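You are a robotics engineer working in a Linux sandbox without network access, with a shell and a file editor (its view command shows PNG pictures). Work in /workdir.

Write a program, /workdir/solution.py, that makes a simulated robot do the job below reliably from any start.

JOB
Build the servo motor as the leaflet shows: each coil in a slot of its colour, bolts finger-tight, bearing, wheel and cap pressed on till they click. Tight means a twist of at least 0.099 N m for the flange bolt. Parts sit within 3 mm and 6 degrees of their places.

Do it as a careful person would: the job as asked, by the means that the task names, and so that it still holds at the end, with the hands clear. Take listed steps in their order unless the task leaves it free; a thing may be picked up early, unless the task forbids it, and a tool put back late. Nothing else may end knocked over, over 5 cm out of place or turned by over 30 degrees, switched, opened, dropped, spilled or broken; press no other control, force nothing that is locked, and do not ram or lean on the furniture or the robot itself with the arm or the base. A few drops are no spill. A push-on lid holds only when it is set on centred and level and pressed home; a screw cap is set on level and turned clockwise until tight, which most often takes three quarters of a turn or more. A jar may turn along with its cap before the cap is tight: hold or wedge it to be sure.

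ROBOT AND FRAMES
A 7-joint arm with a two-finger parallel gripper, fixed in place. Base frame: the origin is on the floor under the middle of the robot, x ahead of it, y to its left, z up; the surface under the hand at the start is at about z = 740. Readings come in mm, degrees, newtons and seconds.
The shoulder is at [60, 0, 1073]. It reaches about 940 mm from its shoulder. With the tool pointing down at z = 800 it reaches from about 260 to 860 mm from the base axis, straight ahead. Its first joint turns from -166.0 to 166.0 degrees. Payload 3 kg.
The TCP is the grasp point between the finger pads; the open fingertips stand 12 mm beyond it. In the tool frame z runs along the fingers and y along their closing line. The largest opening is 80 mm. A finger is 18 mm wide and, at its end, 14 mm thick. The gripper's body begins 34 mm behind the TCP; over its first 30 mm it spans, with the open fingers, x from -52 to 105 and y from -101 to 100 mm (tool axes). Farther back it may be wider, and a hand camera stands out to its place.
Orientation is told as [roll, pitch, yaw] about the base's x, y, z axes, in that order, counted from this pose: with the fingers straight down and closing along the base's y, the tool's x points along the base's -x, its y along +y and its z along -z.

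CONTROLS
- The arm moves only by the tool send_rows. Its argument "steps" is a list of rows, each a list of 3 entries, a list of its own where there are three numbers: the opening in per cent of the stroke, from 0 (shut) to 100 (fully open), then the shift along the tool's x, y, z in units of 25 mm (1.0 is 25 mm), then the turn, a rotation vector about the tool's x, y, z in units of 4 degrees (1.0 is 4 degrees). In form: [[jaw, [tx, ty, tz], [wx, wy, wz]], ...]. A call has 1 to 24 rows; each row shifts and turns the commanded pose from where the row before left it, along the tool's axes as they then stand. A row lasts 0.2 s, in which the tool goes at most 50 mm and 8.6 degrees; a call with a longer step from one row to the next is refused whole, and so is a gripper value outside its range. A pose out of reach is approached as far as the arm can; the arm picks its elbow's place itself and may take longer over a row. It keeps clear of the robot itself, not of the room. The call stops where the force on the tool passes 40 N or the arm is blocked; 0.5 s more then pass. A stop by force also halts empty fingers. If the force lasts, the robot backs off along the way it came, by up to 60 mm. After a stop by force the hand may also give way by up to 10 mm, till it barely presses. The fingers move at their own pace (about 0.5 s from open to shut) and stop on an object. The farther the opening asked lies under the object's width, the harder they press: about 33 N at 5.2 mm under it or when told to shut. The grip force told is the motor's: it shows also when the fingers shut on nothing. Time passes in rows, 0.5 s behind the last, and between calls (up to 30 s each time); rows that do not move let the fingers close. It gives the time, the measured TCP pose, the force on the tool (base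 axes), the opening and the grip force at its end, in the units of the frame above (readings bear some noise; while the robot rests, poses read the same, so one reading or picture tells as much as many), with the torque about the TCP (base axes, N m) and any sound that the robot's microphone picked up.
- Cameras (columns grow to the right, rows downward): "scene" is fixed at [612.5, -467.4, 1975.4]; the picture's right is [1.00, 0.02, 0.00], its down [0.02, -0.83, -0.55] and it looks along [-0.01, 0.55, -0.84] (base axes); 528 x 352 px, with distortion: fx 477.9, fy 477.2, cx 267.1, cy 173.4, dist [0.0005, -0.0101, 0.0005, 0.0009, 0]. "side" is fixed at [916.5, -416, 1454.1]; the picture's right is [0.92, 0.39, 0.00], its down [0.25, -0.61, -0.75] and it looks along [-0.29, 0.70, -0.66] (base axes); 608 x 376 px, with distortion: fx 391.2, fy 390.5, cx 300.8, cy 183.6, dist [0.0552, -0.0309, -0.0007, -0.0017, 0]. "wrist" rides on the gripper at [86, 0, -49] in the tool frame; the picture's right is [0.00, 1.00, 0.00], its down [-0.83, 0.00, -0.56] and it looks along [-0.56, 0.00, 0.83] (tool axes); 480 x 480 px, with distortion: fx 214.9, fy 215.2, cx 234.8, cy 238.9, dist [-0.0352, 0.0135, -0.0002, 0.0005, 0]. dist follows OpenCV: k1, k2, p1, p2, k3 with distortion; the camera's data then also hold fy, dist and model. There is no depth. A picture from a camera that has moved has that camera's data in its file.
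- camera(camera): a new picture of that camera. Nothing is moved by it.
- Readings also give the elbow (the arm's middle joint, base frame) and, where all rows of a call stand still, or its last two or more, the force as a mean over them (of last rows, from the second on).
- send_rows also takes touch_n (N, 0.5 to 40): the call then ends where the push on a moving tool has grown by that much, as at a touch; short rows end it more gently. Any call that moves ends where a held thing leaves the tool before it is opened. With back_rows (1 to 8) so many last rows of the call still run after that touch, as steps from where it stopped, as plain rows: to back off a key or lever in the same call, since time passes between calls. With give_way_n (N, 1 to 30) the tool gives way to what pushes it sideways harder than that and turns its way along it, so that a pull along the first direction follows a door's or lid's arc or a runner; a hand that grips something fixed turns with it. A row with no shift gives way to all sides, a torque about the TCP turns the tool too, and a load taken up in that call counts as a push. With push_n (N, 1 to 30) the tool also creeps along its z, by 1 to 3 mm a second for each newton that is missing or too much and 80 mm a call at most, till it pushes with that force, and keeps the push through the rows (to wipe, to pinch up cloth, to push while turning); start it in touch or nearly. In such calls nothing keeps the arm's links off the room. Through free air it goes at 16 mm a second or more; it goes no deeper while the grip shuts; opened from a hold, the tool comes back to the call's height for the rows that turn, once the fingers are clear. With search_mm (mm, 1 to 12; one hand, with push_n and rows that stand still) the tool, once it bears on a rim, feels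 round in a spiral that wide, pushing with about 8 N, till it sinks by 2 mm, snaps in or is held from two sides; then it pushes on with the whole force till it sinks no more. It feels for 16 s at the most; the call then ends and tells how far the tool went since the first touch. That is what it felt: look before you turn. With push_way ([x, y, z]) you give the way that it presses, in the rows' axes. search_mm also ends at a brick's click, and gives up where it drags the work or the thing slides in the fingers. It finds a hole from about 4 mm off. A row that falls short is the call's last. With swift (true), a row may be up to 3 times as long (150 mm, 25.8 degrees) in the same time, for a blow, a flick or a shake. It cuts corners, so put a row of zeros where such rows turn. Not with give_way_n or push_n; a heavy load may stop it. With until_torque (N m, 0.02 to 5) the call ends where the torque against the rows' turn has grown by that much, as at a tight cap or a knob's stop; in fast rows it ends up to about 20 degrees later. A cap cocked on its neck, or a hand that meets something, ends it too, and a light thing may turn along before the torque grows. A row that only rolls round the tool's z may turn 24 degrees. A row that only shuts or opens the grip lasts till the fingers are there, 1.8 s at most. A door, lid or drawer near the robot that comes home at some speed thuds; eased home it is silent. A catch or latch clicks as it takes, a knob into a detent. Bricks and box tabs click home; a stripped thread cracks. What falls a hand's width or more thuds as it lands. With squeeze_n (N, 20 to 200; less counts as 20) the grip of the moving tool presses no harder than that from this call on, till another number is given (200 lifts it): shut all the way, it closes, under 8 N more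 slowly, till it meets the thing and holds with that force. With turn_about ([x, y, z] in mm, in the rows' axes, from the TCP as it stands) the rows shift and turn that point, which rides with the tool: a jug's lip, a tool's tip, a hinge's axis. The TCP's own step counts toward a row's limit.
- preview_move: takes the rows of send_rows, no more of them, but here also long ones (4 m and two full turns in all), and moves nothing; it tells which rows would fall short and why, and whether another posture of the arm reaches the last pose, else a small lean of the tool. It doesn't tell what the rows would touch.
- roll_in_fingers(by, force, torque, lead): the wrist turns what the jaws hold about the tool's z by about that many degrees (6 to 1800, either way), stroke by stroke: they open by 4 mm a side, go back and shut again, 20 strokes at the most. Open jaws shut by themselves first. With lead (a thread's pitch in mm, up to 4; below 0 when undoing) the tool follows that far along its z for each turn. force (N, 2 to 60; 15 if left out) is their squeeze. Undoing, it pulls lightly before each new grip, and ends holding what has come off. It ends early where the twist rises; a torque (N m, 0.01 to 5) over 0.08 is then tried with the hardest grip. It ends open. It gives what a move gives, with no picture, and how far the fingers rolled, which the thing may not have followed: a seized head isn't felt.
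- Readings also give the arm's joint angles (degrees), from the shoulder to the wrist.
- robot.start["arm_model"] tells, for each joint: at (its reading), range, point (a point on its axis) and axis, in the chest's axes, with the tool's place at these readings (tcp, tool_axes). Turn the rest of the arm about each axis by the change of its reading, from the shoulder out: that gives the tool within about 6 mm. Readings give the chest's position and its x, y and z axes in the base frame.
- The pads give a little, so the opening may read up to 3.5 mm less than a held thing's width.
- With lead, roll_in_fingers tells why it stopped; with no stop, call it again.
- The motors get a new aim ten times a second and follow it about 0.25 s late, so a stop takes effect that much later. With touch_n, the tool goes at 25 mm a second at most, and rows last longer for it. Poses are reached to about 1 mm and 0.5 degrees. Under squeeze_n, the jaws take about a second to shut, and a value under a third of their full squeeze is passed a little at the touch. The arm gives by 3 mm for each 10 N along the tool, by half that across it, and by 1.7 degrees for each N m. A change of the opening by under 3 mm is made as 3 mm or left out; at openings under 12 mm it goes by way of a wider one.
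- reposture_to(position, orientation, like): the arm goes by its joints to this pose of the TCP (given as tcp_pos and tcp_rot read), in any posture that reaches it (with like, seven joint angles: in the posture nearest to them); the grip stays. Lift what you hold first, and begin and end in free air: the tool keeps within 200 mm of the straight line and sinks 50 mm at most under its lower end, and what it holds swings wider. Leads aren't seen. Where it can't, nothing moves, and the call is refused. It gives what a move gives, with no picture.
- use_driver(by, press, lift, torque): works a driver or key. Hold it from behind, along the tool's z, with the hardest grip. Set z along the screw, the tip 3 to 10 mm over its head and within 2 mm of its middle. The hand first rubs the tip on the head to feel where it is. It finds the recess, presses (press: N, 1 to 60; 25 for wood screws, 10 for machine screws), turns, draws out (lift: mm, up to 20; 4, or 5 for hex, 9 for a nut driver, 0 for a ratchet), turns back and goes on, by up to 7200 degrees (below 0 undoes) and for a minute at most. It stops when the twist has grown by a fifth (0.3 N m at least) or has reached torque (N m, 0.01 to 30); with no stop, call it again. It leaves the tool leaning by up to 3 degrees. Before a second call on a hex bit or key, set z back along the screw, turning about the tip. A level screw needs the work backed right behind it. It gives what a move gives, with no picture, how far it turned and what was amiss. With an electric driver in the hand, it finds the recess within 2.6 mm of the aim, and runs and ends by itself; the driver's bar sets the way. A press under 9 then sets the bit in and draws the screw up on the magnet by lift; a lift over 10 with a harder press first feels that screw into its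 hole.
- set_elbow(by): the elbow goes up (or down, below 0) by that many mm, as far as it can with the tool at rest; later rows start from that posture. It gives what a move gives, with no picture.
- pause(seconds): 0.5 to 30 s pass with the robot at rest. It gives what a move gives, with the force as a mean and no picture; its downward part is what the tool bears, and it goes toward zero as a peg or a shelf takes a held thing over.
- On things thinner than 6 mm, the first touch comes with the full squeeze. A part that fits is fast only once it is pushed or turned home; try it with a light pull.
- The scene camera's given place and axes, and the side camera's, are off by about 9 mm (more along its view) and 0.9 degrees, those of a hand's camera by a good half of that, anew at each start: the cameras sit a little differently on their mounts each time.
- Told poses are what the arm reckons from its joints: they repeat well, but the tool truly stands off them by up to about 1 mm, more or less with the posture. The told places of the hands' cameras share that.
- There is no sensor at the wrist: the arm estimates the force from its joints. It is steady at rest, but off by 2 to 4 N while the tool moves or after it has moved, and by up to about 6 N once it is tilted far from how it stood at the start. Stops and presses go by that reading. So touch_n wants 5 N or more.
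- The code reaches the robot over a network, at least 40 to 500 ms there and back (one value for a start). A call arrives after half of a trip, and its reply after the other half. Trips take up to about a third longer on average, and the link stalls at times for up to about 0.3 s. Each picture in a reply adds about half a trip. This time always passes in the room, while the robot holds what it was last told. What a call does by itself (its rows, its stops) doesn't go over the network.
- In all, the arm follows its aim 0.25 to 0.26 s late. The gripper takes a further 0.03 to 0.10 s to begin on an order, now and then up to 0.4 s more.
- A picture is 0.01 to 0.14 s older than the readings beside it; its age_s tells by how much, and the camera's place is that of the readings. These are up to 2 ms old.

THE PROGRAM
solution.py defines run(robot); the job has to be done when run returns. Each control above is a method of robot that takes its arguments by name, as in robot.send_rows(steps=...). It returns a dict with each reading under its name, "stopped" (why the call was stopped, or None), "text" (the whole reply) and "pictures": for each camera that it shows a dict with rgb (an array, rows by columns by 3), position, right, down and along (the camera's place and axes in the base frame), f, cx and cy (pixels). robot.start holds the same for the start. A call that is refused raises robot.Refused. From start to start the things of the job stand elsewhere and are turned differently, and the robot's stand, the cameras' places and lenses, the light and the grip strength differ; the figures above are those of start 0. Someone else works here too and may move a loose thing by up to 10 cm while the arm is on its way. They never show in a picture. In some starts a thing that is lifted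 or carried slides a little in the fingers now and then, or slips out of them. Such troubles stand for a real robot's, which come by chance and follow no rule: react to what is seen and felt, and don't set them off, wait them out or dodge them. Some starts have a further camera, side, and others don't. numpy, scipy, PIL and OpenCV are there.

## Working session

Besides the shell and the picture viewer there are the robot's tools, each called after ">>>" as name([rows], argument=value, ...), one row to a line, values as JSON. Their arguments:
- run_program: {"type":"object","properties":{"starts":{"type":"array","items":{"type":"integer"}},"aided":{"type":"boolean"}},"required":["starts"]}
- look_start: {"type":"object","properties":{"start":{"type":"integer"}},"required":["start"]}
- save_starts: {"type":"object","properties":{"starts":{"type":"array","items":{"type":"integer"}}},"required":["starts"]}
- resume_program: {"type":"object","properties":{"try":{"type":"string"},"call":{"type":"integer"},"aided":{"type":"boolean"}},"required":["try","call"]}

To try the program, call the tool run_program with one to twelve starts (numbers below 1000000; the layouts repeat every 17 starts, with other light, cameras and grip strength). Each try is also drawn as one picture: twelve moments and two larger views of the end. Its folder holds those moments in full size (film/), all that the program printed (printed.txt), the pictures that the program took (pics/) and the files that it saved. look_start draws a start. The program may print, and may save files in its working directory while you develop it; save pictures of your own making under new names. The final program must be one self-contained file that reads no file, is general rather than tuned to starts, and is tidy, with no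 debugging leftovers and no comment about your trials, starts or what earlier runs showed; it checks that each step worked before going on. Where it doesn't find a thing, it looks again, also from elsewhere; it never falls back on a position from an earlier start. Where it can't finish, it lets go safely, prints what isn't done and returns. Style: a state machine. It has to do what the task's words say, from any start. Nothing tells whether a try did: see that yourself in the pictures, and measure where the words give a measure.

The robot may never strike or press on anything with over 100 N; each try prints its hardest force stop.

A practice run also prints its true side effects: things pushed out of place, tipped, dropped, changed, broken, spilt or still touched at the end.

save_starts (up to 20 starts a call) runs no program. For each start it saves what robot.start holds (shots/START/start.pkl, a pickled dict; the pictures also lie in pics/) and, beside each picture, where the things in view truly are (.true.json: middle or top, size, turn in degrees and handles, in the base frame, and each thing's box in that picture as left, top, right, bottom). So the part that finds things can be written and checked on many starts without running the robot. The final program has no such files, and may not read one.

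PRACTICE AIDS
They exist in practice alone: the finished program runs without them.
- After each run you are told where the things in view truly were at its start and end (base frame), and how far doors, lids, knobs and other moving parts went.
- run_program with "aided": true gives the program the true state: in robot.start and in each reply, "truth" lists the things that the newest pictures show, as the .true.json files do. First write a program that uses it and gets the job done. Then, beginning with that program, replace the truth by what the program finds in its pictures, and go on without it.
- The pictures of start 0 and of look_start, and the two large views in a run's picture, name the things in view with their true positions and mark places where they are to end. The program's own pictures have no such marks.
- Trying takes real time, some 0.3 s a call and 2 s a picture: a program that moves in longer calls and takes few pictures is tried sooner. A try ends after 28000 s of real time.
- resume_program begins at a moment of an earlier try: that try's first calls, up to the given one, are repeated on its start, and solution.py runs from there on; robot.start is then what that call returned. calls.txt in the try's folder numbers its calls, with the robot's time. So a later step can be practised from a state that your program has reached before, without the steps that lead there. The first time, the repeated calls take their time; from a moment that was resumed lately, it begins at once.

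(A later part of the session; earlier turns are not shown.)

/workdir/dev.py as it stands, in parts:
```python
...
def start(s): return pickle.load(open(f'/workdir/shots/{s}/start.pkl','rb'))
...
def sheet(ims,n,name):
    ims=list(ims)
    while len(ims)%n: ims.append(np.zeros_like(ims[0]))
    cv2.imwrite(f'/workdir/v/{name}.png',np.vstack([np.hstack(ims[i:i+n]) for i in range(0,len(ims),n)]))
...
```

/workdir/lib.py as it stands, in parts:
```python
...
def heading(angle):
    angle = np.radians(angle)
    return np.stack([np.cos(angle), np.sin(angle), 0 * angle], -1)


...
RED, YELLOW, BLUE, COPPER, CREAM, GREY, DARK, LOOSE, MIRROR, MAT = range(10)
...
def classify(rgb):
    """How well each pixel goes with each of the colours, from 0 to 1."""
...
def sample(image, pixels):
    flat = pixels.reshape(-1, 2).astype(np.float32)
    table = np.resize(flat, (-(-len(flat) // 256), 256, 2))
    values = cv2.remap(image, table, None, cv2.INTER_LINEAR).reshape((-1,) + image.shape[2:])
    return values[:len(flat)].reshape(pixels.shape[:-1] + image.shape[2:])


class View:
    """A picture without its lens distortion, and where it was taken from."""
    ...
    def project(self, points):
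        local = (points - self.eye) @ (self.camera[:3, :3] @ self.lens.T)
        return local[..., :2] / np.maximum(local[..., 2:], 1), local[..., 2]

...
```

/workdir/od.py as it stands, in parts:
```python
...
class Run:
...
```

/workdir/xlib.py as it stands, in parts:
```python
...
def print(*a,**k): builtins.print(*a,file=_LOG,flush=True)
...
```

>>> run_program(starts=[68,69,70,72,73,74,76,84], aided=true)

```text
start 68: the program ran to its end; ended at 2087 s after 772 calls; force stops 0; side effects: none; picture: runs/014_start68/film.png
truly, at the start (base frame, mm): red coil middle [539.0, 412.0, 771.0], turned 109.0 degrees; yellow coil middle [359.0, 252.0, 771.0], turned -91.0 degrees; blue coil middle [252.0, 390.0, 771.0], turned 40.0 degrees; red coil middle [353.0, 674.0, 771.0], turned 42.0 degrees; yellow coil middle [536.0, 447.0, 772.0], turned -45.0 degrees; blue coil middle [392.0, 505.0, 774.0], turned 51.0 degrees; red coil middle [223.0, 598.0, 771.0], turned 149.0 degrees; yellow coil middle [527.0, 227.0, 771.0], turned 136.0 degrees; blue coil middle [489.0, 594.0, 771.0], turned -49.0 degrees; servo rotor middle [873.0, 292.0, 810.0], turned -6.0 degrees; busbar ring middle [714.0, 410.0, 747.0], turned 64.0 degrees; rear housing middle [946.0, 93.0, 766.0], turned 6.0 degrees; sealed bearing middle [777.0, 123.0, 745.0], turned -57.0 degrees; flange bolt middle [177.0, 467.0, 746.0], turned -151.0 degrees; flange bolt middle [613.0, 160.0, 746.0], turned -30.0 degrees; flange bolt middle [450.0, 319.0, 746.0], turned 20.0 degrees
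truly, at the end (base frame, mm): red coil middle [598.0, 355.0, 823.0], turned 94.0 degrees; yellow coil middle [591.0, 282.0, 823.0], turned -104.0 degrees; blue coil middle [622.0, 349.0, 823.0], turned 56.0 degrees; red coil middle [635.0, 303.0, 823.0], turned -25.0 degrees; yellow coil middle [480.0, 457.0, 750.0], turned -100.0 degrees; blue coil middle [617.0, 284.0, 823.0], turned -65.0 degrees; red coil middle [570.0, 297.0, 823.0], turned -145.0 degrees; yellow coil middle [575.0, 345.0, 823.0], turned 134.0 degrees; blue coil middle [564.0, 321.0, 823.0], turned 174.0 degrees; servo rotor middle [601.0, 318.0, 826.0], turned 1.0 degrees; busbar ring middle [602.0, 318.0, 855.0], turned -41.0 degrees; rear housing middle [601.0, 318.0, 858.0], turned -45.0 degrees; sealed bearing middle [601.0, 318.0, 871.0], turned -40.0 degrees; flange bolt middle [667.0, 318.0, 851.0], turned -94.0 degrees; flange bolt middle [601.0, 384.0, 851.0], turned -110.0 degrees; flange bolt middle [535.0, 318.0, 851.0], turned 99.0 degrees
The motor is built.

start 69: the program ran to its end; ended at 2112 s after 712 calls; force stops 0; side effects: none; picture: runs/014_start69/film.png
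truly, at the start (base frame, mm): red coil middle [528.0, 610.0, 771.0], turned 80.0 degrees; yellow coil middle [273.0, 355.0, 771.0], turned 123.0 degrees; blue coil middle [304.0, 450.0, 774.0], turned 113.0 degrees; red coil middle [404.0, 655.0, 771.0], turned 60.0 degrees; yellow coil middle [310.0, 321.0, 771.0], turned 110.0 degrees; blue coil middle [151.0, 472.0, 771.0], turned 28.0 degrees; red coil middle [351.0, 781.0, 771.0], turned 118.0 degrees; yellow coil middle [544.0, 553.0, 771.0], turned 117.0 degrees; blue coil middle [155.0, 681.0, 771.0], turned -53.0 degrees; servo rotor middle [771.0, 376.0, 810.0], turned -88.0 degrees; busbar ring middle [762.0, 170.0, 747.0], turned -89.0 degrees; rear housing middle [879.0, 299.0, 766.0], turned 34.0 degrees; sealed bearing middle [626.0, 250.0, 745.0], turned -70.0 degrees; flange bolt middle [548.0, 96.0, 746.0], turned -132.0 degrees; flange bolt middle [614.0, 536.0, 746.0], turned 137.0 degrees; flange bolt middle [649.0, 364.0, 746.0], turned -32.0 degrees
truly, at the end (base frame, mm): red coil middle [564.0, 373.0, 823.0], turned -25.0 degrees; yellow coil middle [504.0, 416.0, 823.0], turned 135.0 degrees; blue coil middle [493.0, 392.0, 823.0], turned 175.0 degrees; red coil middle [527.0, 426.0, 823.0], turned 96.0 degrees; yellow coil middle [521.0, 353.0, 823.0], turned -105.0 degrees; blue coil middle [546.0, 355.0, 823.0], turned -65.0 degrees; red coil middle [59.0, 585.0, 750.0], turned -90.0 degrees; yellow coil middle [566.0, 399.0, 823.0], turned 15.0 degrees; blue coil middle [552.0, 420.0, 823.0], turned 55.0 degrees; servo rotor middle [530.0, 389.0, 826.0], turned -75.0 degrees; busbar ring middle [530.0, 389.0, 855.0], turned -99.0 degrees; rear housing middle [530.0, 389.0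, 858.0], turned 45.0 degrees; sealed bearing middle [530.0, 389.0, 871.0], turned -66.0 degrees; flange bolt middle [530.0, 323.0, 851.0], turned -79.0 degrees; flange bolt middle [596.0, 389.0, 851.0], turned -73.0 degrees; flange bolt middle [464.0, 389.0, 851.0], turned 74.0 degrees
The motor is built.

start 70: the program ran to its end; ended at 28 s after 21 calls; force stops 0; side effects: none; picture: runs/014_start70/film.png
truly, at the start (base frame, mm): red coil middle [504.0, 600.0, 771.0], turned 173.0 degrees; yellow coil middle [267.0, 306.0, 771.0], turned 122.0 degrees; blue coil middle [129.0, 650.0, 771.0], turned -26.0 degrees; red coil middle [183.0, 483.0, 774.0], turned 156.0 degrees; yellow coil middle [351.0, 631.0, 751.0], turned -58.0 degrees; blue coil middle [387.0, 249.0, 774.0], turned 42.0 degrees; red coil middle [448.0, 543.0, 771.0], turned -82.0 degrees; yellow coil middle [116.0, 427.0, 771.0], turned 63.0 degrees; blue coil middle [518.0, 520.0, 771.0], turned 30.0 degrees; servo rotor middle [597.0, 366.0, 810.0], turned -36.0 degrees; busbar ring middle [512.0, 238.0, 747.0], turned -128.0 degrees; rear housing middle [848.0, 166.0, 766.0], turned 54.0 degrees; sealed bearing middle [704.0, 356.0, 745.0], turned -133.0 degrees; flange bolt middle [444.0, 125.0, 746.0], turned -167.0 degrees; flange bolt middle [412.0, 189.0, 746.0], turned 122.0 degrees; flange bolt middle [223.0, 363.0, 746.0], turned -109.0 degrees
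truly, at the end (base frame, mm): red coil middle [504.0, 600.0, 771.0], turned 173.0 degrees; yellow coil middle [267.0, 306.0, 771.0], turned 122.0 degrees; blue coil middle [129.0, 650.0, 771.0], turned -26.0 degrees; red coil middle [183.0, 483.0, 774.0], turned 156.0 degrees; yellow coil middle [351.0, 631.0, 751.0], turned -58.0 degrees; blue coil middle [387.0, 249.0, 774.0], turned 42.0 degrees; red coil middle [448.0, 543.0, 771.0], turned -82.0 degrees; yellow coil middle [116.0, 427.0, 771.0], turned 63.0 degrees; blue coil middle [518.0, 520.0, 771.0], turned 30.0 degrees; servo rotor middle [597.0, 366.0, 810.0], turned -36.0 degrees; busbar ring middle [512.0, 238.0, 747.0], turned -128.0 degrees; rear housing middle [848.0, 166.0, 766.0], turned 54.0 degrees; sealed bearing middle [704.0, 356.0, 745.0], turned -133.0 degrees; flange bolt middle [444.0, 125.0, 746.0], turned -167.0 degrees; flange bolt middle [412.0, 189.0, 746.0], turned 122.0 degrees; flange bolt middle [223.0, 363.0, 746.0], turned -109.0 degrees
Not done: 3 x red coil, 3 x yellow coil, 3 x blue coil, 1 x busbar ring, 1 x rotor, 1 x bearing, 1 x rear housing, 4 x bolt, 1 x wheel, 1 x cap

start 72: the program ran to its end; ended at 1925 s after 659 calls; force stops 0; side effects: none; picture: runs/014_start72/film.png
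truly, at the start (base frame, mm): red coil middle [674.0, -38.0, 771.0], turned 131.0 degrees; yellow coil middle [770.0, -77.0, 771.0], turned -10.0 degrees; blue coil middle [465.0, 241.0, 771.0], turned 121.0 degrees; red coil middle [586.0, 179.0, 774.0], turned 88.0 degrees; yellow coil middle [635.0, 134.0, 774.0], turned 32.0 degrees; blue coil middle [819.0, -42.0, 771.0], turned -87.0 degrees; red coil middle [582.0, -41.0, 771.0], turned 21.0 degrees; yellow coil middle [788.0, 153.0, 771.0], turned 176.0 degrees; blue coil middle [610.0, 79.0, 774.0], turned 163.0 degrees; servo rotor middle [821.0, -438.0, 765.0], turned -140.0 degrees; busbar ring middle [709.0, -513.0, 747.0], turned -6.0 degrees; rear housing middle [548.0, -608.0, 766.0], turned -127.0 degrees; sealed bearing middle [462.0, -301.0, 745.0], turned 78.0 degrees; flange bolt middle [810.0, -144.0, 746.0], turned -52.0 degrees; flange bolt middle [762.0, -207.0, 746.0], turned -56.0 degrees; flange bolt middle [507.0, -98.0, 748.0], turned 125.0 degrees
truly, at the end (base frame, mm): red coil middle [613.0, -143.0, 823.0], turned 170.0 degrees; yellow coil middle [650.0, -113.0, 823.0], turned 92.0 degrees; blue coil middle [626.0, -121.0, 823.0], turned 130.0 degrees; red coil middle [663.0, -185.0, 823.0], turned -70.0 degrees; yellow coil middle [683.0, -169.0, 823.0], turned -30.0 degrees; blue coil middle [687.0, -143.0, 823.0], turned 10.0 degrees; red coil middle [674.0, -122.0, 823.0], turned 52.0 degrees; yellow coil middle [617.0, -168.0, 823.0], turned -150.0 degrees; blue coil middle [637.0, -185.0, 823.0], turned -110.0 degrees; servo rotor middle [650.0, -150.0, 826.0], turned -32.0 degrees; busbar ring middle [649.0, -151.0, 855.0], turned 80.0 degrees; rear housing middle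 [650.0, -150.0, 858.0], turned -90.0 degrees; sealed bearing middle [650.0, -150.0, 871.0], turned 111.0 degrees; flange bolt middle [697.0, -197.0, 851.0], turned -134.0 degrees; flange bolt middle [697.0, -103.0, 851.0], turned 82.0 degrees; flange bolt middle [603.0, -103.0, 851.0], turned 52.0 degrees
The motor is built.

start 73: the program ran to its end; ended at 1538 s after 542 calls; force stops 0; side effects: none; picture: runs/014_start73/film.png
truly, at the start (base frame, mm): red coil middle [529.0, -24.0, 774.0], turned -90.0 degrees; yellow coil middle [461.0, 156.0, 771.0], turned -89.0 degrees; blue coil middle [813.0, 92.0, 771.0], turned 179.0 degrees; red coil middle [659.0, 218.0, 771.0], turned 68.0 degrees; yellow coil middle [810.0, -87.0, 771.0], turned 79.0 degrees; blue coil middle [540.0, -227.0, 771.0], turned 82.0 degrees; red coil middle [437.0, -13.0, 771.0], turned 179.0 degrees; yellow coil middle [590.0, 145.0, 774.0], turned 178.0 degrees; blue coil middle [662.0, -77.0, 771.0], turned -90.0 degrees; servo rotor middle [798.0, -203.0, 810.0], turned 101.0 degrees; busbar ring middle [836.0, -330.0, 747.0], turned -131.0 degrees; rear housing middle [623.0, -520.0, 766.0], turned -46.0 degrees; sealed bearing middle [468.0, -371.0, 745.0], turned 36.0 degrees; flange bolt middle [560.0, -75.0, 746.0], turned 111.0 degrees; flange bolt middle [498.0, -445.0, 746.0], turned 180.0 degrees; flange bolt middle [485.0, -59.0, 746.0], turned 53.0 degrees
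truly, at the end (base frame, mm): red coil middle [663.0, -235.0, 823.0], turned -68.0 degrees; yellow coil middle [618.0, -219.0, 823.0], turned -150.0 degrees; blue coil middle [687.0, -193.0, 823.0], turned 10.0 degrees; red coil middle [674.0, -171.0, 823.0], turned 50.0 degrees; yellow coil middle [682.0, -218.0, 823.0], turned -29.0 degrees; blue coil middle [626.0, -171.0, 823.0], turned 130.0 degrees; red coil middle [613.0, -193.0, 823.0], turned 170.0 degrees; yellow coil middle [650.0, -163.0, 823.0], turned 90.0 degrees; blue coil middle [637.0, -235.0, 823.0], turned -110.0 degrees; servo rotor middle [650.0, -200.0, 826.0], turned 91.0 degrees; busbar ring middle [649.0, -200.0, 855.0], turned -139.0 degrees; rear housing middle [650.0, -200.0, 858.0], turned 0.0 degrees; sealed bearing middle [650.0, -200.0, 871.0], turned 61.0 degrees; flange bolt middle [603.0, -153.0, 851.0], turned 57.0 degrees; flange bolt middle [697.0, -153.0, 851.0], turned 56.0 degrees; flange bolt middle [603.0, -247.0, 851.0], turned -155.0 degrees
The motor is built.

start 74: the program ran to its end; ended at 1101 s after 655 calls; force stops 0; side effects: none; picture: runs/014_start74/film.png
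truly, at the start (base frame, mm): red coil middle [120.0, 571.0, 774.0], turned -105.0 degrees; yellow coil middle [191.0, 417.0, 765.0], turned -154.0 degrees; blue coil middle [113.0, 459.0, 771.0], turned -13.0 degrees; red coil middle [-97.0, 673.0, 771.0], turned -177.0 degrees; yellow coil middle [-11.0, 783.0, 771.0], turned -172.0 degrees; blue coil middle [236.0, 757.0, 771.0], turned 169.0 degrees; red coil middle [101.0, 838.0, 771.0], turned 1.0 degrees; yellow coil middle [185.0, 736.0, 751.0], turned 145.0 degrees; blue coil middle [294.0, 614.0, 771.0], turned 82.0 degrees; servo rotor middle [517.0, 179.0, 810.0], turned 170.0 degrees; busbar ring middle [413.0, 361.0, 747.0], turned 12.0 degrees; rear housing middle [687.0, 297.0, 766.0], turned -66.0 degrees; sealed bearing middle [417.0, 220.0, 745.0], turned -41.0 degrees; flange bolt middle [333.0, 270.0, 746.0], turned -119.0 degrees; flange bolt middle [3.0, 510.0, 746.0], turned -162.0 degrees; flange bolt middle [486.0, 497.0, 746.0], turned -121.0 degrees
truly, at the end (base frame, mm): red coil middle [287.0, 438.0, 823.0], turned -145.0 degrees; yellow coil middle [292.0, 486.0, 823.0], turned 134.0 degrees; blue coil middle [113.0, 459.0, 771.0], turned -13.0 degrees; red coil middle [596.0, 10.0, 750.0], turned 180.0 degrees; yellow coil middle [-11.0, 783.0, 771.0], turned -172.0 degrees; blue coil middle [236.0, 757.0, 771.0], turned 169.0 degrees; red coil middle [101.0, 838.0, 771.0], turned 1.0 degrees; yellow coil middle [628.0, 137.0, 751.0], turned -49.0 degrees; blue coil middle [294.0, 614.0, 771.0], turned 82.0 degrees; servo rotor middle [517.0, 179.0, 810.0], turned 170.0 degrees; busbar ring middle [413.0, 361.0, 747.0], turned 12.0 degrees; rear housing middle [687.0,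 297.0, 766.0], turned -66.0 degrees; sealed bearing middle [417.0, 220.0, 745.0], turned -41.0 degrees; flange bolt middle [333.0, 270.0, 746.0], turned -119.0 degrees; flange bolt middle [3.0, 510.0, 746.0], turned -162.0 degrees; flange bolt middle [486.0, 497.0, 746.0], turned -121.0 degrees
Not done: 2 x yellow coil, 3 x blue coil, 1 x busbar ring, 1 x rotor, 1 x bearing, 1 x rear housing, 4 x bolt, 1 x wheel, 1 x cap

start 76: the program ran to its end; ended at 1887 s after 677 calls; force stops 0; side effects: none; picture: runs/014_start76/film.png
truly, at the start (base frame, mm): red coil middle [224.0, 422.0, 774.0], turned -164.0 degrees; yellow coil middle [46.0, 532.0, 771.0], turned 105.0 degrees; blue coil middle [481.0, 482.0, 771.0], turned -24.0 degrees; red coil middle [401.0, 431.0, 771.0], turned 26.0 degrees; yellow coil middle [311.0, 346.0, 771.0], turned -131.0 degrees; blue coil middle [156.0, 448.0, 774.0], turned 116.0 degrees; red coil middle [284.0, 538.0, 774.0], turned -127.0 degrees; yellow coil middle [171.0, 545.0, 774.0], turned -121.0 degrees; blue coil middle [584.0, 344.0, 771.0], turned 2.0 degrees; servo rotor middle [664.0, 328.0, 810.0], turned -81.0 degrees; busbar ring middle [646.0, -36.0, 747.0], turned -42.0 degrees; rear housing middle [751.0, 128.0, 766.0], turned 76.0 degrees; sealed bearing middle [556.0, 67.0, 745.0], turned -165.0 degrees; flange bolt middle [181.0, 270.0, 746.0], turned -73.0 degrees; flange bolt middle [403.0, 210.0, 746.0], turned 12.0 degrees; flange bolt middle [461.0, 20.0, 746.0], turned -123.0 degrees
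truly, at the end (base frame, mm): red coil middle [429.0, 297.0, 823.0], turned -145.0 degrees; yellow coil middle [496.0, 328.0, 823.0], turned 15.0 degrees; blue coil middle [475.0, 285.0, 823.0], turned -65.0 degrees; red coil middle [493.0, 302.0, 823.0], turned -25.0 degrees; yellow coil middle [450.0, 282.0, 823.0], turned -105.0 degrees; blue coil middle [481.0, 349.0, 823.0], turned 55.0 degrees; red coil middle [456.0, 355.0, 823.0], turned 95.0 degrees; yellow coil middle [433.0, 345.0, 823.0], turned 135.0 degrees; blue coil middle [422.0, 322.0, 823.0], turned 175.0 degrees; servo rotor middle [459.0, 318.0, 826.0], turned -82.0 degrees; busbar ring middle [460.0, 318.0, 855.0], turned -50.0 degrees; rear housing middle [459.0, 318.0, 858.0], turned 135.0 degrees; sealed bearing middle [459.0, 318.0, 871.0], turned -129.0 degrees; flange bolt middle [460.0, 252.0, 851.0], turned -80.0 degrees; flange bolt middle [394.0, 318.0, 851.0], turned 91.0 degrees; flange bolt middle [526.0, 318.0, 851.0], turned -112.0 degrees
The motor is built.

start 84: the program ran to its end; ended at 2703 s after 949 calls; force stops 0; side effects: sv coil6 on the floor; picture: runs/014_start84/film.png
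truly, at the start (base frame, mm): red coil middle [431.0, 587.0, 771.0], turned -51.0 degrees; yellow coil middle [258.0, 503.0, 771.0], turned 99.0 degrees; blue coil middle [332.0, 558.0, 771.0], turned 141.0 degrees; red coil middle [137.0, 408.0, 771.0], turned -93.0 degrees; yellow coil middle [359.0, 662.0, 771.0], turned -92.0 degrees; blue coil middle [167.0, 804.0, 751.0], turned -173.0 degrees; red coil middle [180.0, 361.0, 751.0], turned -68.0 degrees; yellow coil middle [327.0, 347.0, 771.0], turned 19.0 degrees; blue coil middle [39.0, 715.0, 771.0], turned 0.0 degrees; servo rotor middle [599.0, 421.0, 810.0], turned -49.0 degrees; busbar ring middle [450.0, 334.0, 747.0], turned -108.0 degrees; rear housing middle [789.0, 277.0, 766.0], turned -157.0 degrees; sealed bearing middle [379.0, 236.0, 745.0], turned 14.0 degrees; flange bolt middle [302.0, 234.0, 746.0], turned -74.0 degrees; flange bolt middle [92.0, 463.0, 746.0], turned 93.0 degrees; flange bolt middle [508.0, 429.0, 746.0], turned -82.0 degrees
truly, at the end (base frame, mm): red coil middle [423.0, 444.0, 823.0], turned -25.0 degrees; yellow coil middle [362.0, 486.0, 823.0], turned 135.0 degrees; blue coil middle [410.0, 490.0, 823.0], turned 56.0 degrees; red coil middle [358.0, 438.0, 823.0], turned -145.0 degrees; yellow coil middle [379.0, 424.0, 823.0], turned -105.0 degrees; blue coil middle [405.0, 426.0, 823.0], turned -66.0 degrees; red coil middle [421.0, 414.0, 10.0], turned 31.0 degrees; yellow coil middle [425.0, 469.0, 823.0], turned 15.0 degrees; blue coil middle [352.0, 463.0, 823.0], turned 174.0 degrees; servo rotor middle [389.0, 460.0, 826.0], turned -35.0 degrees; busbar ring middle [387.0, 460.0, 855.0], turned -100.0 degrees; rear housing middle [389.0, 460.0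, 858.0], turned -135.0 degrees; sealed bearing middle [389.0, 460.0, 871.0], turned 28.0 degrees; flange bolt middle [323.0, 460.0, 851.0], turned 149.0 degrees; flange bolt middle [389.0, 394.0, 851.0], turned -66.0 degrees; flange bolt middle [389.0, 526.0, 851.0], turned 130.0 degrees
The motor is built.
```

```bash
cd /workdir; cat runs/014_start70/log.txt | cut -c1-220 | tail -32; for s in 68 69 72 73 74 76 84; do echo == $s; grep -c "heard: snap" runs/014_start$s/log.txt; grep "TROUBLE\|SKIP\|^END\|NOKEY\|REFUSED" runs/014_start$s/log.txt | cut -c1-200 | sort | uniq -c; grep -o "^[A-Z_]*" runs/014_start$s/log.txt | sort | uniq -c | tr -s ' \n' ' '; echo; done; grep -h keys runs/014_start72/log.txt | cut -c1-900
```

```text
   #1 t5 send21  [-137.4  369.2 1054.6] F [ 0.2 -0.1  0. ] w 80.0 out of reach, approached as far as the arm can: row 13 (row 13: the arm would meet the robot's body; short by 16.0 mm and 6.0 degrees)
   REFUSED reposture_to it found no way there; nothing moved
   REFUSED reposture_to it found no way there; nothing moved
   #4 t7 send9  [-137.2  369.  1054.8] F [ 0.   0.2 -0.2] w 80.0 out of reach, approached as far as the arm can: row 1 (row 1: the arm would meet the robot's body; short by 18.0 mm and 7.0 degrees)
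   #5 t8 send9  [-137.2  369.  1054.8] F [ 0.   0.3 -0.2] w 80.0 out of reach, approached as far as the arm can: row 1 (row 1: the arm would meet the robot's body; short by 18.0 mm and 7.0 degrees)
   #6 t9 send9  [-137.2  369.  1054.8] F [ 0.   0.2 -0.2] w 80.0 out of reach, approached as far as the arm can: row 1 (row 1: the arm would meet the robot's body; short by 18.0 mm and 7.0 degrees)
  TROUBLE ['    ~~~~~~~~~~~^^^^^^^^^^^^^^^^^^^^^^^^^^^^^^', '  File "solution.py", line 1578, in travel']
RECOVER [1] real8 cpu1
   #7 t10 send1  [-137.2  369.  1054.8] F [-0.1  0.2 -0.2] w 80.0 
   #8 t12 send4  [-137.1  369.2 1095.3] F [ 1.4  0.7 -0.6] w 80.0 
SURVEY [2] real10 cpu1
   #9 t13 send11  [-138.1  368.1 1095. ] F [ 0.7  0.5 -0.4] w 80.0 out of reach, approached as far as the arm can: row 1 (row 1: the arm would meet the robot's body; short by 20.0 mm and 6.0 degrees)
   #10 t14 send10  [-138.1  368.1 1095.1] F [ 0.6  0.5 -0.4] w 80.0 out of reach, approached as far as the arm can: row 1 (row 1: the arm would meet the robot's body; short by 24.0 mm and 7.0 degrees)
   #11 t15 send10  [-138.1  368.1 1095.1] F [ 0.6  0.6 -0.3] w 80.0 out of reach, approached as far as the arm can: row 1 (row 1: the arm would meet the robot's body; short by 24.0 mm and 7.0 degrees)
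   #12 t16 send10  [-138.1  368.1 1095.1] F [ 0.7  0.4 -0.3] w 80.0 out of reach, approached as far as the arm can: row 1 (row 1: the arm would meet the robot's body; short by 24.0 mm and 7.0 degrees)
  TROUBLE ['    ~~~~~~~~~~~^^^^^^^^^^^^^^^^^^^^^^^^^^^^^^', '  File "solution.py", line 1578, in travel']
RECOVER [3] real14 cpu1
   #13 t18 send1  [-138.1  368.1 1095.1] F [ 0.7  0.6 -0.4] w 80.0 
   #14 t19 send4  [-138.4  368.3 1134.7] F [ 0.8  0.6 -0.4] w 80.0 
SURVEY [4] real17 cpu1
   #15 t20 send8  [-138.3  367.  1133.9] F [ 1.   0.5 -0.1] w 80.0 out of reach, approached as far as the arm can: row 1 (row 1: the arm would meet the robot's body; short by 16.0 mm and 6.0 degrees)
   #16 t22 send8  [-138.2  367.  1133.9] F [ 1.   0.6 -0.1] w 80.0 out of reach, approached as far as the arm can: row 1 (row 1: the arm would meet the robot's body; short by 17.0 mm and 6.0 degrees)
   #17 t22 send8  [-138.2  367.  1133.9] F [ 0.9  0.6 -0.2] w 80.0 out of reach, approached as far as the arm can: row 1 (row 1: the arm would meet the robot's body; short by 17.0 mm and 6.0 degrees)
   #18 t24 send8  [-138.2  367.  1133.9] F [ 0.9  0.5 -0.2] w 80.0 out of reach, approached as far as the arm can: row 1 (row 1: the arm would meet the robot's body; short by 17.0 mm and 6.0 degrees)
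  TROUBLE ['    ~~~~~~~~~~~^^^^^^^^^^^^^^^^^^^^^^^^^^^^^^', '  File "solution.py", line 1578, in travel']
RECOVER [5] real21 cpu1
   #19 t25 send1  [-138.2  367.  1133.9] F [ 0.9  0.5 -0.2] w 80.0 
   #20 t26 send4  [-139.   367.3 1173.7] F [ 0.5 -0.4 -0.1] w 80.0 
SURVEY [6] real23 cpu1
FINISH [7] real23 cpu1
   #21 t28 send3  [-139.6  367.9 1224. ] F [ 0.3 -0.8  0.1] w 80.0 out of reach, approached as far as the arm can: row 2 (row 2: the arm would meet the robot's body; short by 10.0 mm and 0.0 degrees)
END t 27.6 mem 136 cpu 0.880026421
== 68
3
      1 END t 2087.0 mem 657 cpu 307.972114511
      1 SKIP
 18 ACCEPT 25 APPROACH 23 CARRY 18 CHECK 38 CHOOSE 1 END 1 FINISH 25 GRASP 23 INSERT 32 INSPECT 10 LOSE 32 PREPARE 7 RAKE 22 RELEASE 10 SEARCH 1 SKIP 1 STUDY 1 SURVEY 4 TIGHTEN 
== 69
3
      2   TROUBLE ['    ~~~~~~~~~~~~~~~^^', '  File "solution.py", line 1558, in watch_load']
      1 END t 2112.0 mem 665 cpu 240.979894255
      1 SKIP
 18 ACCEPT 25 APPROACH 24 CARRY 18 CHECK 36 CHOOSE 1 END 1 FINISH 25 GRASP 22 INSERT 30 INSPECT 8 LOSE 30 PREPARE 1 PUT_BACK 5 RAKE 2 RECOVER 22 RELEASE 8 SEARCH 1 SKIP 1 STUDY 1 SURVEY 4 TIGHTEN 
== 72
3
      1 END t 1925.1 mem 662 cpu 206.25821614
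 19 ACCEPT 27 APPROACH 24 CARRY 19 CHECK 31 CHOOSE 1 END 1 FINISH 26 GRASP 24 INSERT 26 INSPECT 2 LOSE 27 PREPARE 24 RELEASE 2 SEARCH 1 STUDY 1 SURVEY 4 TIGHTEN 
== 73
3
      1 END t 1538.4 mem 662 cpu 159.997277182
 19 ACCEPT 21 APPROACH 21 CARRY 19 CHECK 26 CHOOSE 1 END 1 FINISH 21 GRASP 21 INSERT 21 INSPECT 21 PREPARE 21 RELEASE 1 STUDY 1 SURVEY 4 TIGHTEN 
== 74
0
      2   TROUBLE ['    ~~~~~~~~~~~~~~~^^', '  File "solution.py", line 1558, in watch_load']
      1 END t 1101.3 mem 729 cpu 217.066908035
      2 SKIP
 2 ACCEPT 31 APPROACH 29 CARRY 2 CHECK 34 CHOOSE 1 END 1 FINISH 31 GRASP 29 INSERT 31 INSPECT 2 LOSE 31 PREPARE 2 RECOVER 29 RELEASE 2 SEARCH 2 SKIP 1 STUDY 1 SURVEY 
== 76
3
      1    REFUSED reposture_to it found no way there; nothing moved
      1   TROUBLE ['    ~~~~~~~~~~~^^^^^^^^^^^^^^^^^^^^^^^^^^^^^^^^^^^^^^^^^^^^^^^^^^^^^^^^', '  File "solution.py", line 1578, in travel']
      1   TROUBLE ['    ~~~~~~~~~~~~~~~^^', '  File "solution.py", line 1558, in watch_load']
      1 END t 1887.1 mem 736 cpu 228.612545267
 19 ACCEPT 26 APPROACH 23 CARRY 19 CHECK 33 CHOOSE 1 END 1 FINISH 25 GRASP 22 INSERT 27 INSPECT 4 LOSE 27 PREPARE 2 RECOVER 22 RELEASE 5 SEARCH 1 STUDY 1 SURVEY 4 TIGHTEN 
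== 84
3
      2   TROUBLE ['    ~~~~~~~~~~~~~~~^^', '  File "solution.py", line 1558, in watch_load']
      1 END t 2702.6 mem 687 cpu 487.485656307
      1 SKIP
 18 ACCEPT 24 APPROACH 21 CARRY 18 CHECK 43 CHOOSE 1 END 1 FINISH 24 GRASP 21 INSERT 27 INSPECT 6 LOSE 27 PREPARE 3 RAKE 2 RECOVER 21 RELEASE 16 SEARCH 1 SKIP 1 STUDY 1 SURVEY 4 TIGHTEN 
   keys {'stopped': None, 'time': 1269.1, 'tcp_pos': [603.4, -197.0, 889.1], 'tcp_rot': [-0.2, -0.9, -150.6], 'contact_force': [-0.9, -0.7, -1.3], 'mean force': [-1.1, -0.66, -1.16], 'moment': [0.21, -0.12, 0.2], 'grip_width': 22.6, 'grasp_force': 0.0, 'joint angles': [11.1, 23.3, -31.4, 120.2, 17.3, 41.7, 119.1], 'elbow': [254.0, -6.1, 1335.1], 'chest position': [-0.0, -0.0, 1073.0], 'chest axes': [[1.0, 0.0, 0.0], [0.0, 1.0, 0.0], [0.0, 0.0, 1.0]], 'fingers rolled': 1080.0, 'strokes': 7, 'pictures': {}}
```

```bash
cd /workdir && cat src/b_kin.py; python3 - <<'E'
from od import *
R=Run('014_start70');print(R.start['joint angles'],R.start['tcp_pos'],R.start['tcp_rot']);print(R.start['arm_model'])
E
grep -h "robot's body\|out of reach" runs/014_start{68,69,72,73,74,76,84}/log.txt runs/012*/log.txt | cut -c1-260 | head -20
```

```text
# --------------------------------------------------------------------------------------------------------- kinematics

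class Kinematics:
    """The arm's joints, for whole stacks of postures at once."""

    def __init__(self, start):
        model = start['arm_model']
        chest = pose(np.transpose(start['chest axes']), start['chest position'])
        self.zero = np.array(model['at'])
        self.low, self.high = np.transpose(model['range'])
        self.points = carry(chest, np.array(model['point']))
        self.axes = unit(np.array(model['axis'])) @ chest[:3, :3].T
        self.tool = chest @ pose(np.transpose(model['tool_axes']), model['tcp'])
        self.shoulder = self.points[0]

    def forward(self, q):
        """The tool's poses, and a point on each joint's axis with its direction."""
        turns = rotation((q - self.zero)[..., None] * self.axes)
        links = pose(turns, self.points - (turns @ self.points[..., None])[..., 0])
        for i in range(1, 7):
            links[:, i] = links[:, i - 1] @ links[:, i]
        axes = links[..., :3, :3]
        points = (axes @ self.points[..., None])[..., 0] + links[..., :3, 3]
        return links[:, 6] @ self.tool, points, (axes @ self.axes[..., None])[..., 0]

    def slack(self, q):
        """How far each posture is from the nearest end of a joint's range."""
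        return np.minimum(q - self.low, self.high - q).min(-1)

    def stretch(self, q):
        """A cost for postures in which the elbow is nearly straight."""
        return np.where(q[:, 3] > 45, 4 * np.exp((45 - q[:, 3]) / 10), np.inf)

    def guess(self, goals):
        """Elbow-up postures that face the goals."""
        out = goals[:, :3, 3] - 150 * goals[:, :3, 2] - self.shoulder
        q = np.tile([0.0, 20, 0, 100, 0, 60, 0], (len(goals), 1))
        q[:, 0] = bearing_of(out)
        middle = (self.low[6] + self.high[6]) / 2
        yaw = np.degrees(np.arctan2(-goals[:, 0, 1] - goals[:, 1, 0], goals[:, 1, 1] - goals[:, 0, 0]))
        q[:, 6] = middle + wrap(q[:, 0] - yaw - middle)
        return np.clip(q, self.low + 5, self.high - 5)

    def solve(self, goals, q=None, settle=True, rounds=40):
        """Postures for the goals, and whether they reach them. Settling keeps the elbow up and the joints in range."""
        q = self.guess(goals) if q is None else np.array(np.broadcast_to(q, (len(goals), 7)), float)
        for i in range(rounds + 1):
            tool, points, axes = self.forward(q)
            move, spin = difference(tool, goals)
            error = np.concatenate([np.degrees(move / 300), spin], 1)
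            reached = length(error) < 0.3
            if i == rounds or (reached.all() and not settle):
                return q, reached
            jacobian = np.concatenate([np.cross(axes, tool[:, None, :3, 3] - points) / 300, axes], 2).swapaxes(1, 2)
            pull = np.zeros_like(q)
            if settle and i < rounds - 8:
                pull = np.maximum(self.low + 20 - q, 0) - np.maximum(q - self.high + 20, 0)
                pull[:, 2] -= 0.4 * q[:, 2]
            error -= (jacobian @ pull[..., None])[..., 0]
            gram = jacobian @ jacobian.swapaxes(1, 2) + 5e-4 * np.eye(6)
            step = pull + (jacobian.swapaxes(1, 2) @ np.linalg.solve(gram, error[..., None]))[..., 0]
            step *= np.minimum(1, 20 / np.maximum(abs(step).max(1, keepdims=True), 1e-9))
            q = np.clip(q + step, self.low + 1, self.high - 1)
[60.3, -19.8, 28.9, 131.6, 10.3, 66.2, 83.5] [44.4, 456.4, 1107.4] [0.0, 0.0, 0.0]
{'at': [60.27, -19.85, 28.92, 131.65, 10.34, 66.21, 83.5], 'range': [[-164.0, 164.0], [-99.0, 99.0], [-164.0, 164.0], [6.0, 174.0], [-164.0, 164.0], [-33.0, 179.0], [-209.0, 119.0]], 'point': [[60.0, 0.0, 0.0], [60.0, 0.0, 0.0], [6.8, -93.2, 297.2], [5.8, -14.4, 321.7], [34.5, 369.0, 241.2], [34.5, 369.0, 241.2], [44.4, 456.4, 134.3]], 'axis': [[0.0, 0.0, 1.0], [-0.8683, 0.496, 0.0], [-0.1684, -0.2948, 0.9406], [-0.9857, 0.0391, -0.1642], [0.1032, 0.9093, -0.4031], [-0.9936, 0.1128, 0.0001], [-0.0001, 0.0003, -1.0]], 'slides': [False, False, False, False, False, False, False], 'tcp': [44.4, 456.5, 34.3], 'tool_axes': [[-1.0, -0.0003, 0.0001], [-0.0003, 1.0, 0.0003], [-0.0001, 0.0003, -1.0]]}
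   #262 t517 send13  [270.7 454.  938.9] F [-0.7  1.4 -2.9] w 49.8 out of reach, approached as far as the arm can: row 10 (row 10: the arm would meet the robot's body; short by 13.0 mm and 3.0 degrees)
   #264 t518 send4  [269.8 454.3 934.4] F [-0.6  1.7 -3.1] w 49.8 out of reach, approached as far as the arm can: row 1 (row 1: the arm would meet the robot's body; short by 29.0 mm and 1.0 degrees)
   #265 t519 send4  [268.7 454.8 929. ] F [-1.   2.7 -2.4] w 49.8 out of reach, approached as far as the arm can: row 1 (row 1: the arm would meet the robot's body; short by 27.0 mm and 1.0 degrees)
   #266 t520 send4  [268.4 454.9 922.7] F [-2.2  2.6 -1. ] w 49.8 out of reach, approached as far as the arm can: row 1 (row 1: the arm would meet the robot's body; short by 24.0 mm and 1.0 degrees)
```

```bash
cd /workdir && ls runs/014_start70 runs/014_start70/film | head -40; head -5 runs/014_start70/calls.txt | cut -c1-300; grep -n "robot's body" runs/014_start*/log.txt runs/012*/log.txt | cut -d: -f1 | uniq -c
```

```text
runs/014_start70:
calls.txt
film
film.png
log.pkl
log.txt
pics
printed.txt
solution.py

runs/014_start70/film:
00_0s.png
01_5s.png
02_5s.png
03_10s.png
04_10s.png
05_16s.png
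06_16s.png
07_21s.png
08_21s.png
09_28s.png
10_28s.png
11_28s.png
1 5.1 s send_rows
2 6.9 s send_rows
3 8.0 s send_rows
4 9.1 s send_rows
5 10.2 s send_rows
     13 runs/014_start70/log.txt
      4 runs/014_start76/log.txt
```

View /workdir/runs/014_start70/film.png

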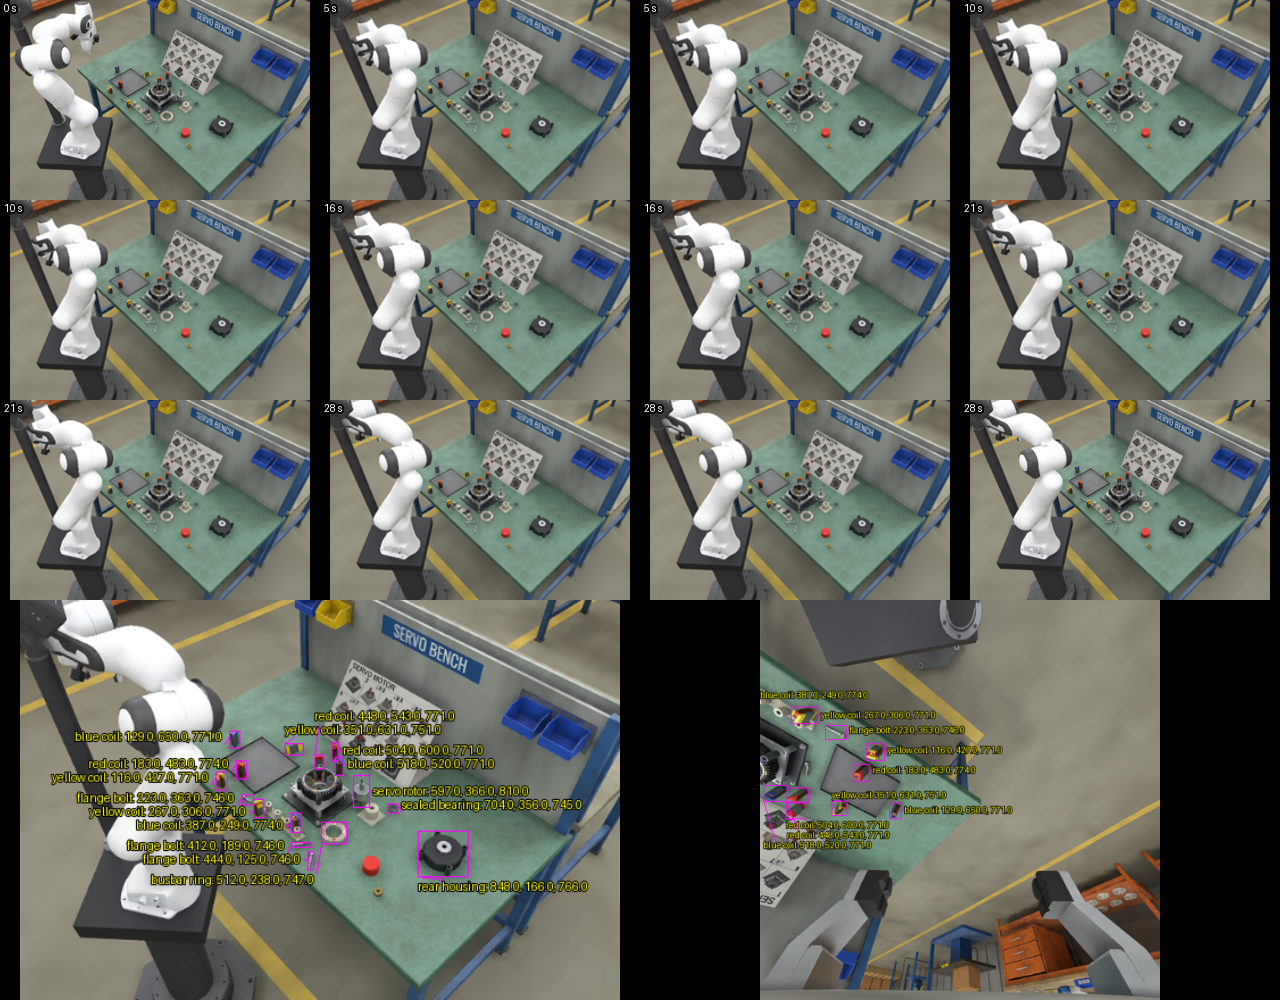

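```bash
cd /workdir && cat > q.py <<'E'
from od import *
ims=[]
for s in (70,76,68,72):
    R=Run(f'014_start{s}');scene=View(R.start['pictures']['scene']);angles=np.arange(-150,151,5.0)
    places = np.array([60,0,740]) + heading(angles)[:, None] * np.arange(300, 900, 20.0)[:, None]
    m=(sample(classify(scene.rgb), scene.project(places)[0])[..., MAT] > 128).mean(1)
    print(s,scene.eye,list(R.start['pictures']),[(int(a),round(float(x),2)) for a,x in zip(angles,m) if x>.1])
    ims.append(np.ascontiguousarray(R.start['pictures']['scene']['rgb'][:,:,::-1]))
sheet(ims,2,'a')
E
python3 q.py; grep -B8 -A12 "#262 " runs/014_start76/log.txt | cut -c1-230
```

```text
70 [ 518.2 -868.4 2086.3] ['scene', 'wrist', 'side'] [(-150, 0.27), (-145, 0.27), (-140, 0.3), (-135, 0.27), (-130, 0.2), (-125, 0.17), (-120, 0.13), (-50, 0.17), (-45, 0.2), (-40, 0.17), (-30, 0.33), (-25, 0.6), (-20, 0.73), (-15, 0.97), (-10, 0.93), (-5, 1.0), (0, 1.0), (5, 0.93), (10, 1.0), (15, 0.83), (20, 1.0), (25, 1.0), (30, 0.9), (35, 0.93), (40, 0.93), (45, 0.87), (50, 0.83), (55, 0.87), (60, 0.83), (65, 0.93), (70, 0.93), (75, 0.9), (80, 0.83), (85, 0.83), (90, 0.83), (95, 0.9), (100, 0.73), (105, 0.87), (110, 1.0), (115, 1.0), (120, 1.0), (125, 1.0), (130, 1.0), (135, 0.9), (140, 0.93), (145, 0.97), (150, 0.8)]
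76 [-545.7  707.5 1688.1] ['scene', 'wrist', 'side'] [(-20, 0.4), (-15, 0.57), (-10, 0.67), (-5, 0.7), (0, 0.87), (5, 0.6), (10, 0.67), (15, 0.83), (20, 0.43), (25, 0.43), (30, 0.43), (35, 0.33), (40, 0.3), (45, 0.27), (50, 0.6), (55, 0.57), (60, 0.43), (65, 0.5), (70, 0.63), (75, 0.7), (80, 0.83), (85, 0.87), (90, 0.77), (95, 0.57), (100, 0.3)]
68 [ 901.2 -973.  2009.9] ['scene', 'wrist', 'side'] [(-15, 0.33), (-10, 0.47), (-5, 0.57), (0, 0.53), (5, 0.7), (10, 0.67), (15, 0.8), (20, 0.67), (25, 0.53), (30, 0.37), (35, 0.27), (40, 0.37), (45, 0.47), (50, 0.67), (55, 0.47), (60, 0.43), (65, 0.5), (70, 0.47), (75, 0.57), (80, 0.7), (85, 0.63), (90, 0.53), (95, 0.33), (100, 0.13)]
72 [ 245.5  290.  1674.5] ['scene', 'wrist', 'side'] [(-50, 0.2), (-45, 0.5), (-40, 0.53), (-35, 0.7), (-30, 0.77), (-25, 0.67), (-20, 0.43), (-15, 0.37), (-10, 0.37), (-5, 0.4), (0, 0.77), (5, 0.5), (10, 0.6), (15, 0.53), (20, 0.53), (25, 0.77), (30, 0.8), (35, 0.8), (40, 0.3)]
   pic 73 true [601.0, 42.0, 747.0] yaw-72.0 tilt0
   #259 t508 send19  [333.5 432.1 868.9] F [-1.5  0.2 -2. ] w 79.8 
   pic 74 true [601.0, 42.0, 747.0] yaw-72.0 tilt0
   confirm busbar ring [-2.1  4.8 -0.5] tilt70 0.2
PREPARE [111] busbar ring [335.6 435.7 777.8] yaw-58.4 tilt70.4 s0.20 real841 cpu132
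   plan home=False w13.5 grip4.0 pick6.1/40 open30 place1.5/30 [100. 584. 740.]
APPROACH [112] busbar ring [335.6 435.7 777.8] yaw-58.4 tilt70.4 s0.20 real842 cpu132
   #261 t514 send24  [287.  411.6 856.7] F [ 0.3  1.6 -0.4] w 49.8 
   #262 t517 send13  [270.7 454.  938.9] F [-0.7  1.4 -2.9] w 49.8 out of reach, approached as far as the arm can: row 10 (row 10: the arm would meet the robot's body; short by 13.0 mm and 3.0 degrees)
   REFUSED reposture_to it found no way there; nothing moved
   #264 t518 send4  [269.8 454.3 934.4] F [-0.6  1.7 -3.1] w 49.8 out of reach, approached as far as the arm can: row 1 (row 1: the arm would meet the robot's body; short by 29.0 mm and 1.0 degrees)
   #265 t519 send4  [268.7 454.8 929. ] F [-1.   2.7 -2.4] w 49.8 out of reach, approached as far as the arm can: row 1 (row 1: the arm would meet the robot's body; short by 27.0 mm and 1.0 degrees)
   #266 t520 send4  [268.4 454.9 922.7] F [-2.2  2.6 -1. ] w 49.8 out of reach, approached as far as the arm can: row 1 (row 1: the arm would meet the robot's body; short by 24.0 mm and 1.0 degrees)
  TROUBLE ['    ~~~~~~~~~~~^^^^^^^^^^^^^^^^^^^^^^^^^^^^^^^^^^^^^^^^^^^^^^^^^^^^^^^^', '  File "solution.py", line 1578, in travel']
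RECOVER [113] busbar ring [335.6 435.7 777.8] yaw-58.4 tilt70.4 s0.20 real850 cpu132
   #267 t521 send1  [268.5 455.  922.7] F [-2.1  2.8 -1. ] w 61.8 
   #268 t522 send4  [268.8 455.1 962.6] F [-0.5  3.9 -3. ] w 61.8 
LOSE [114] busbar ring [335.6 435.7 777.8] yaw-58.4 tilt70.4 s0.20 real852 cpu132
SEARCH [115] real852 cpu132
   #269 t525 send10  [304.3 453.6 923.8] F [-1.  -1.5 -0.4] w 79.8 
   #270 t527 repo  [304.1 454.1 923.5] F [ 0.6 -1.3 -2.7] w 79.8 
```

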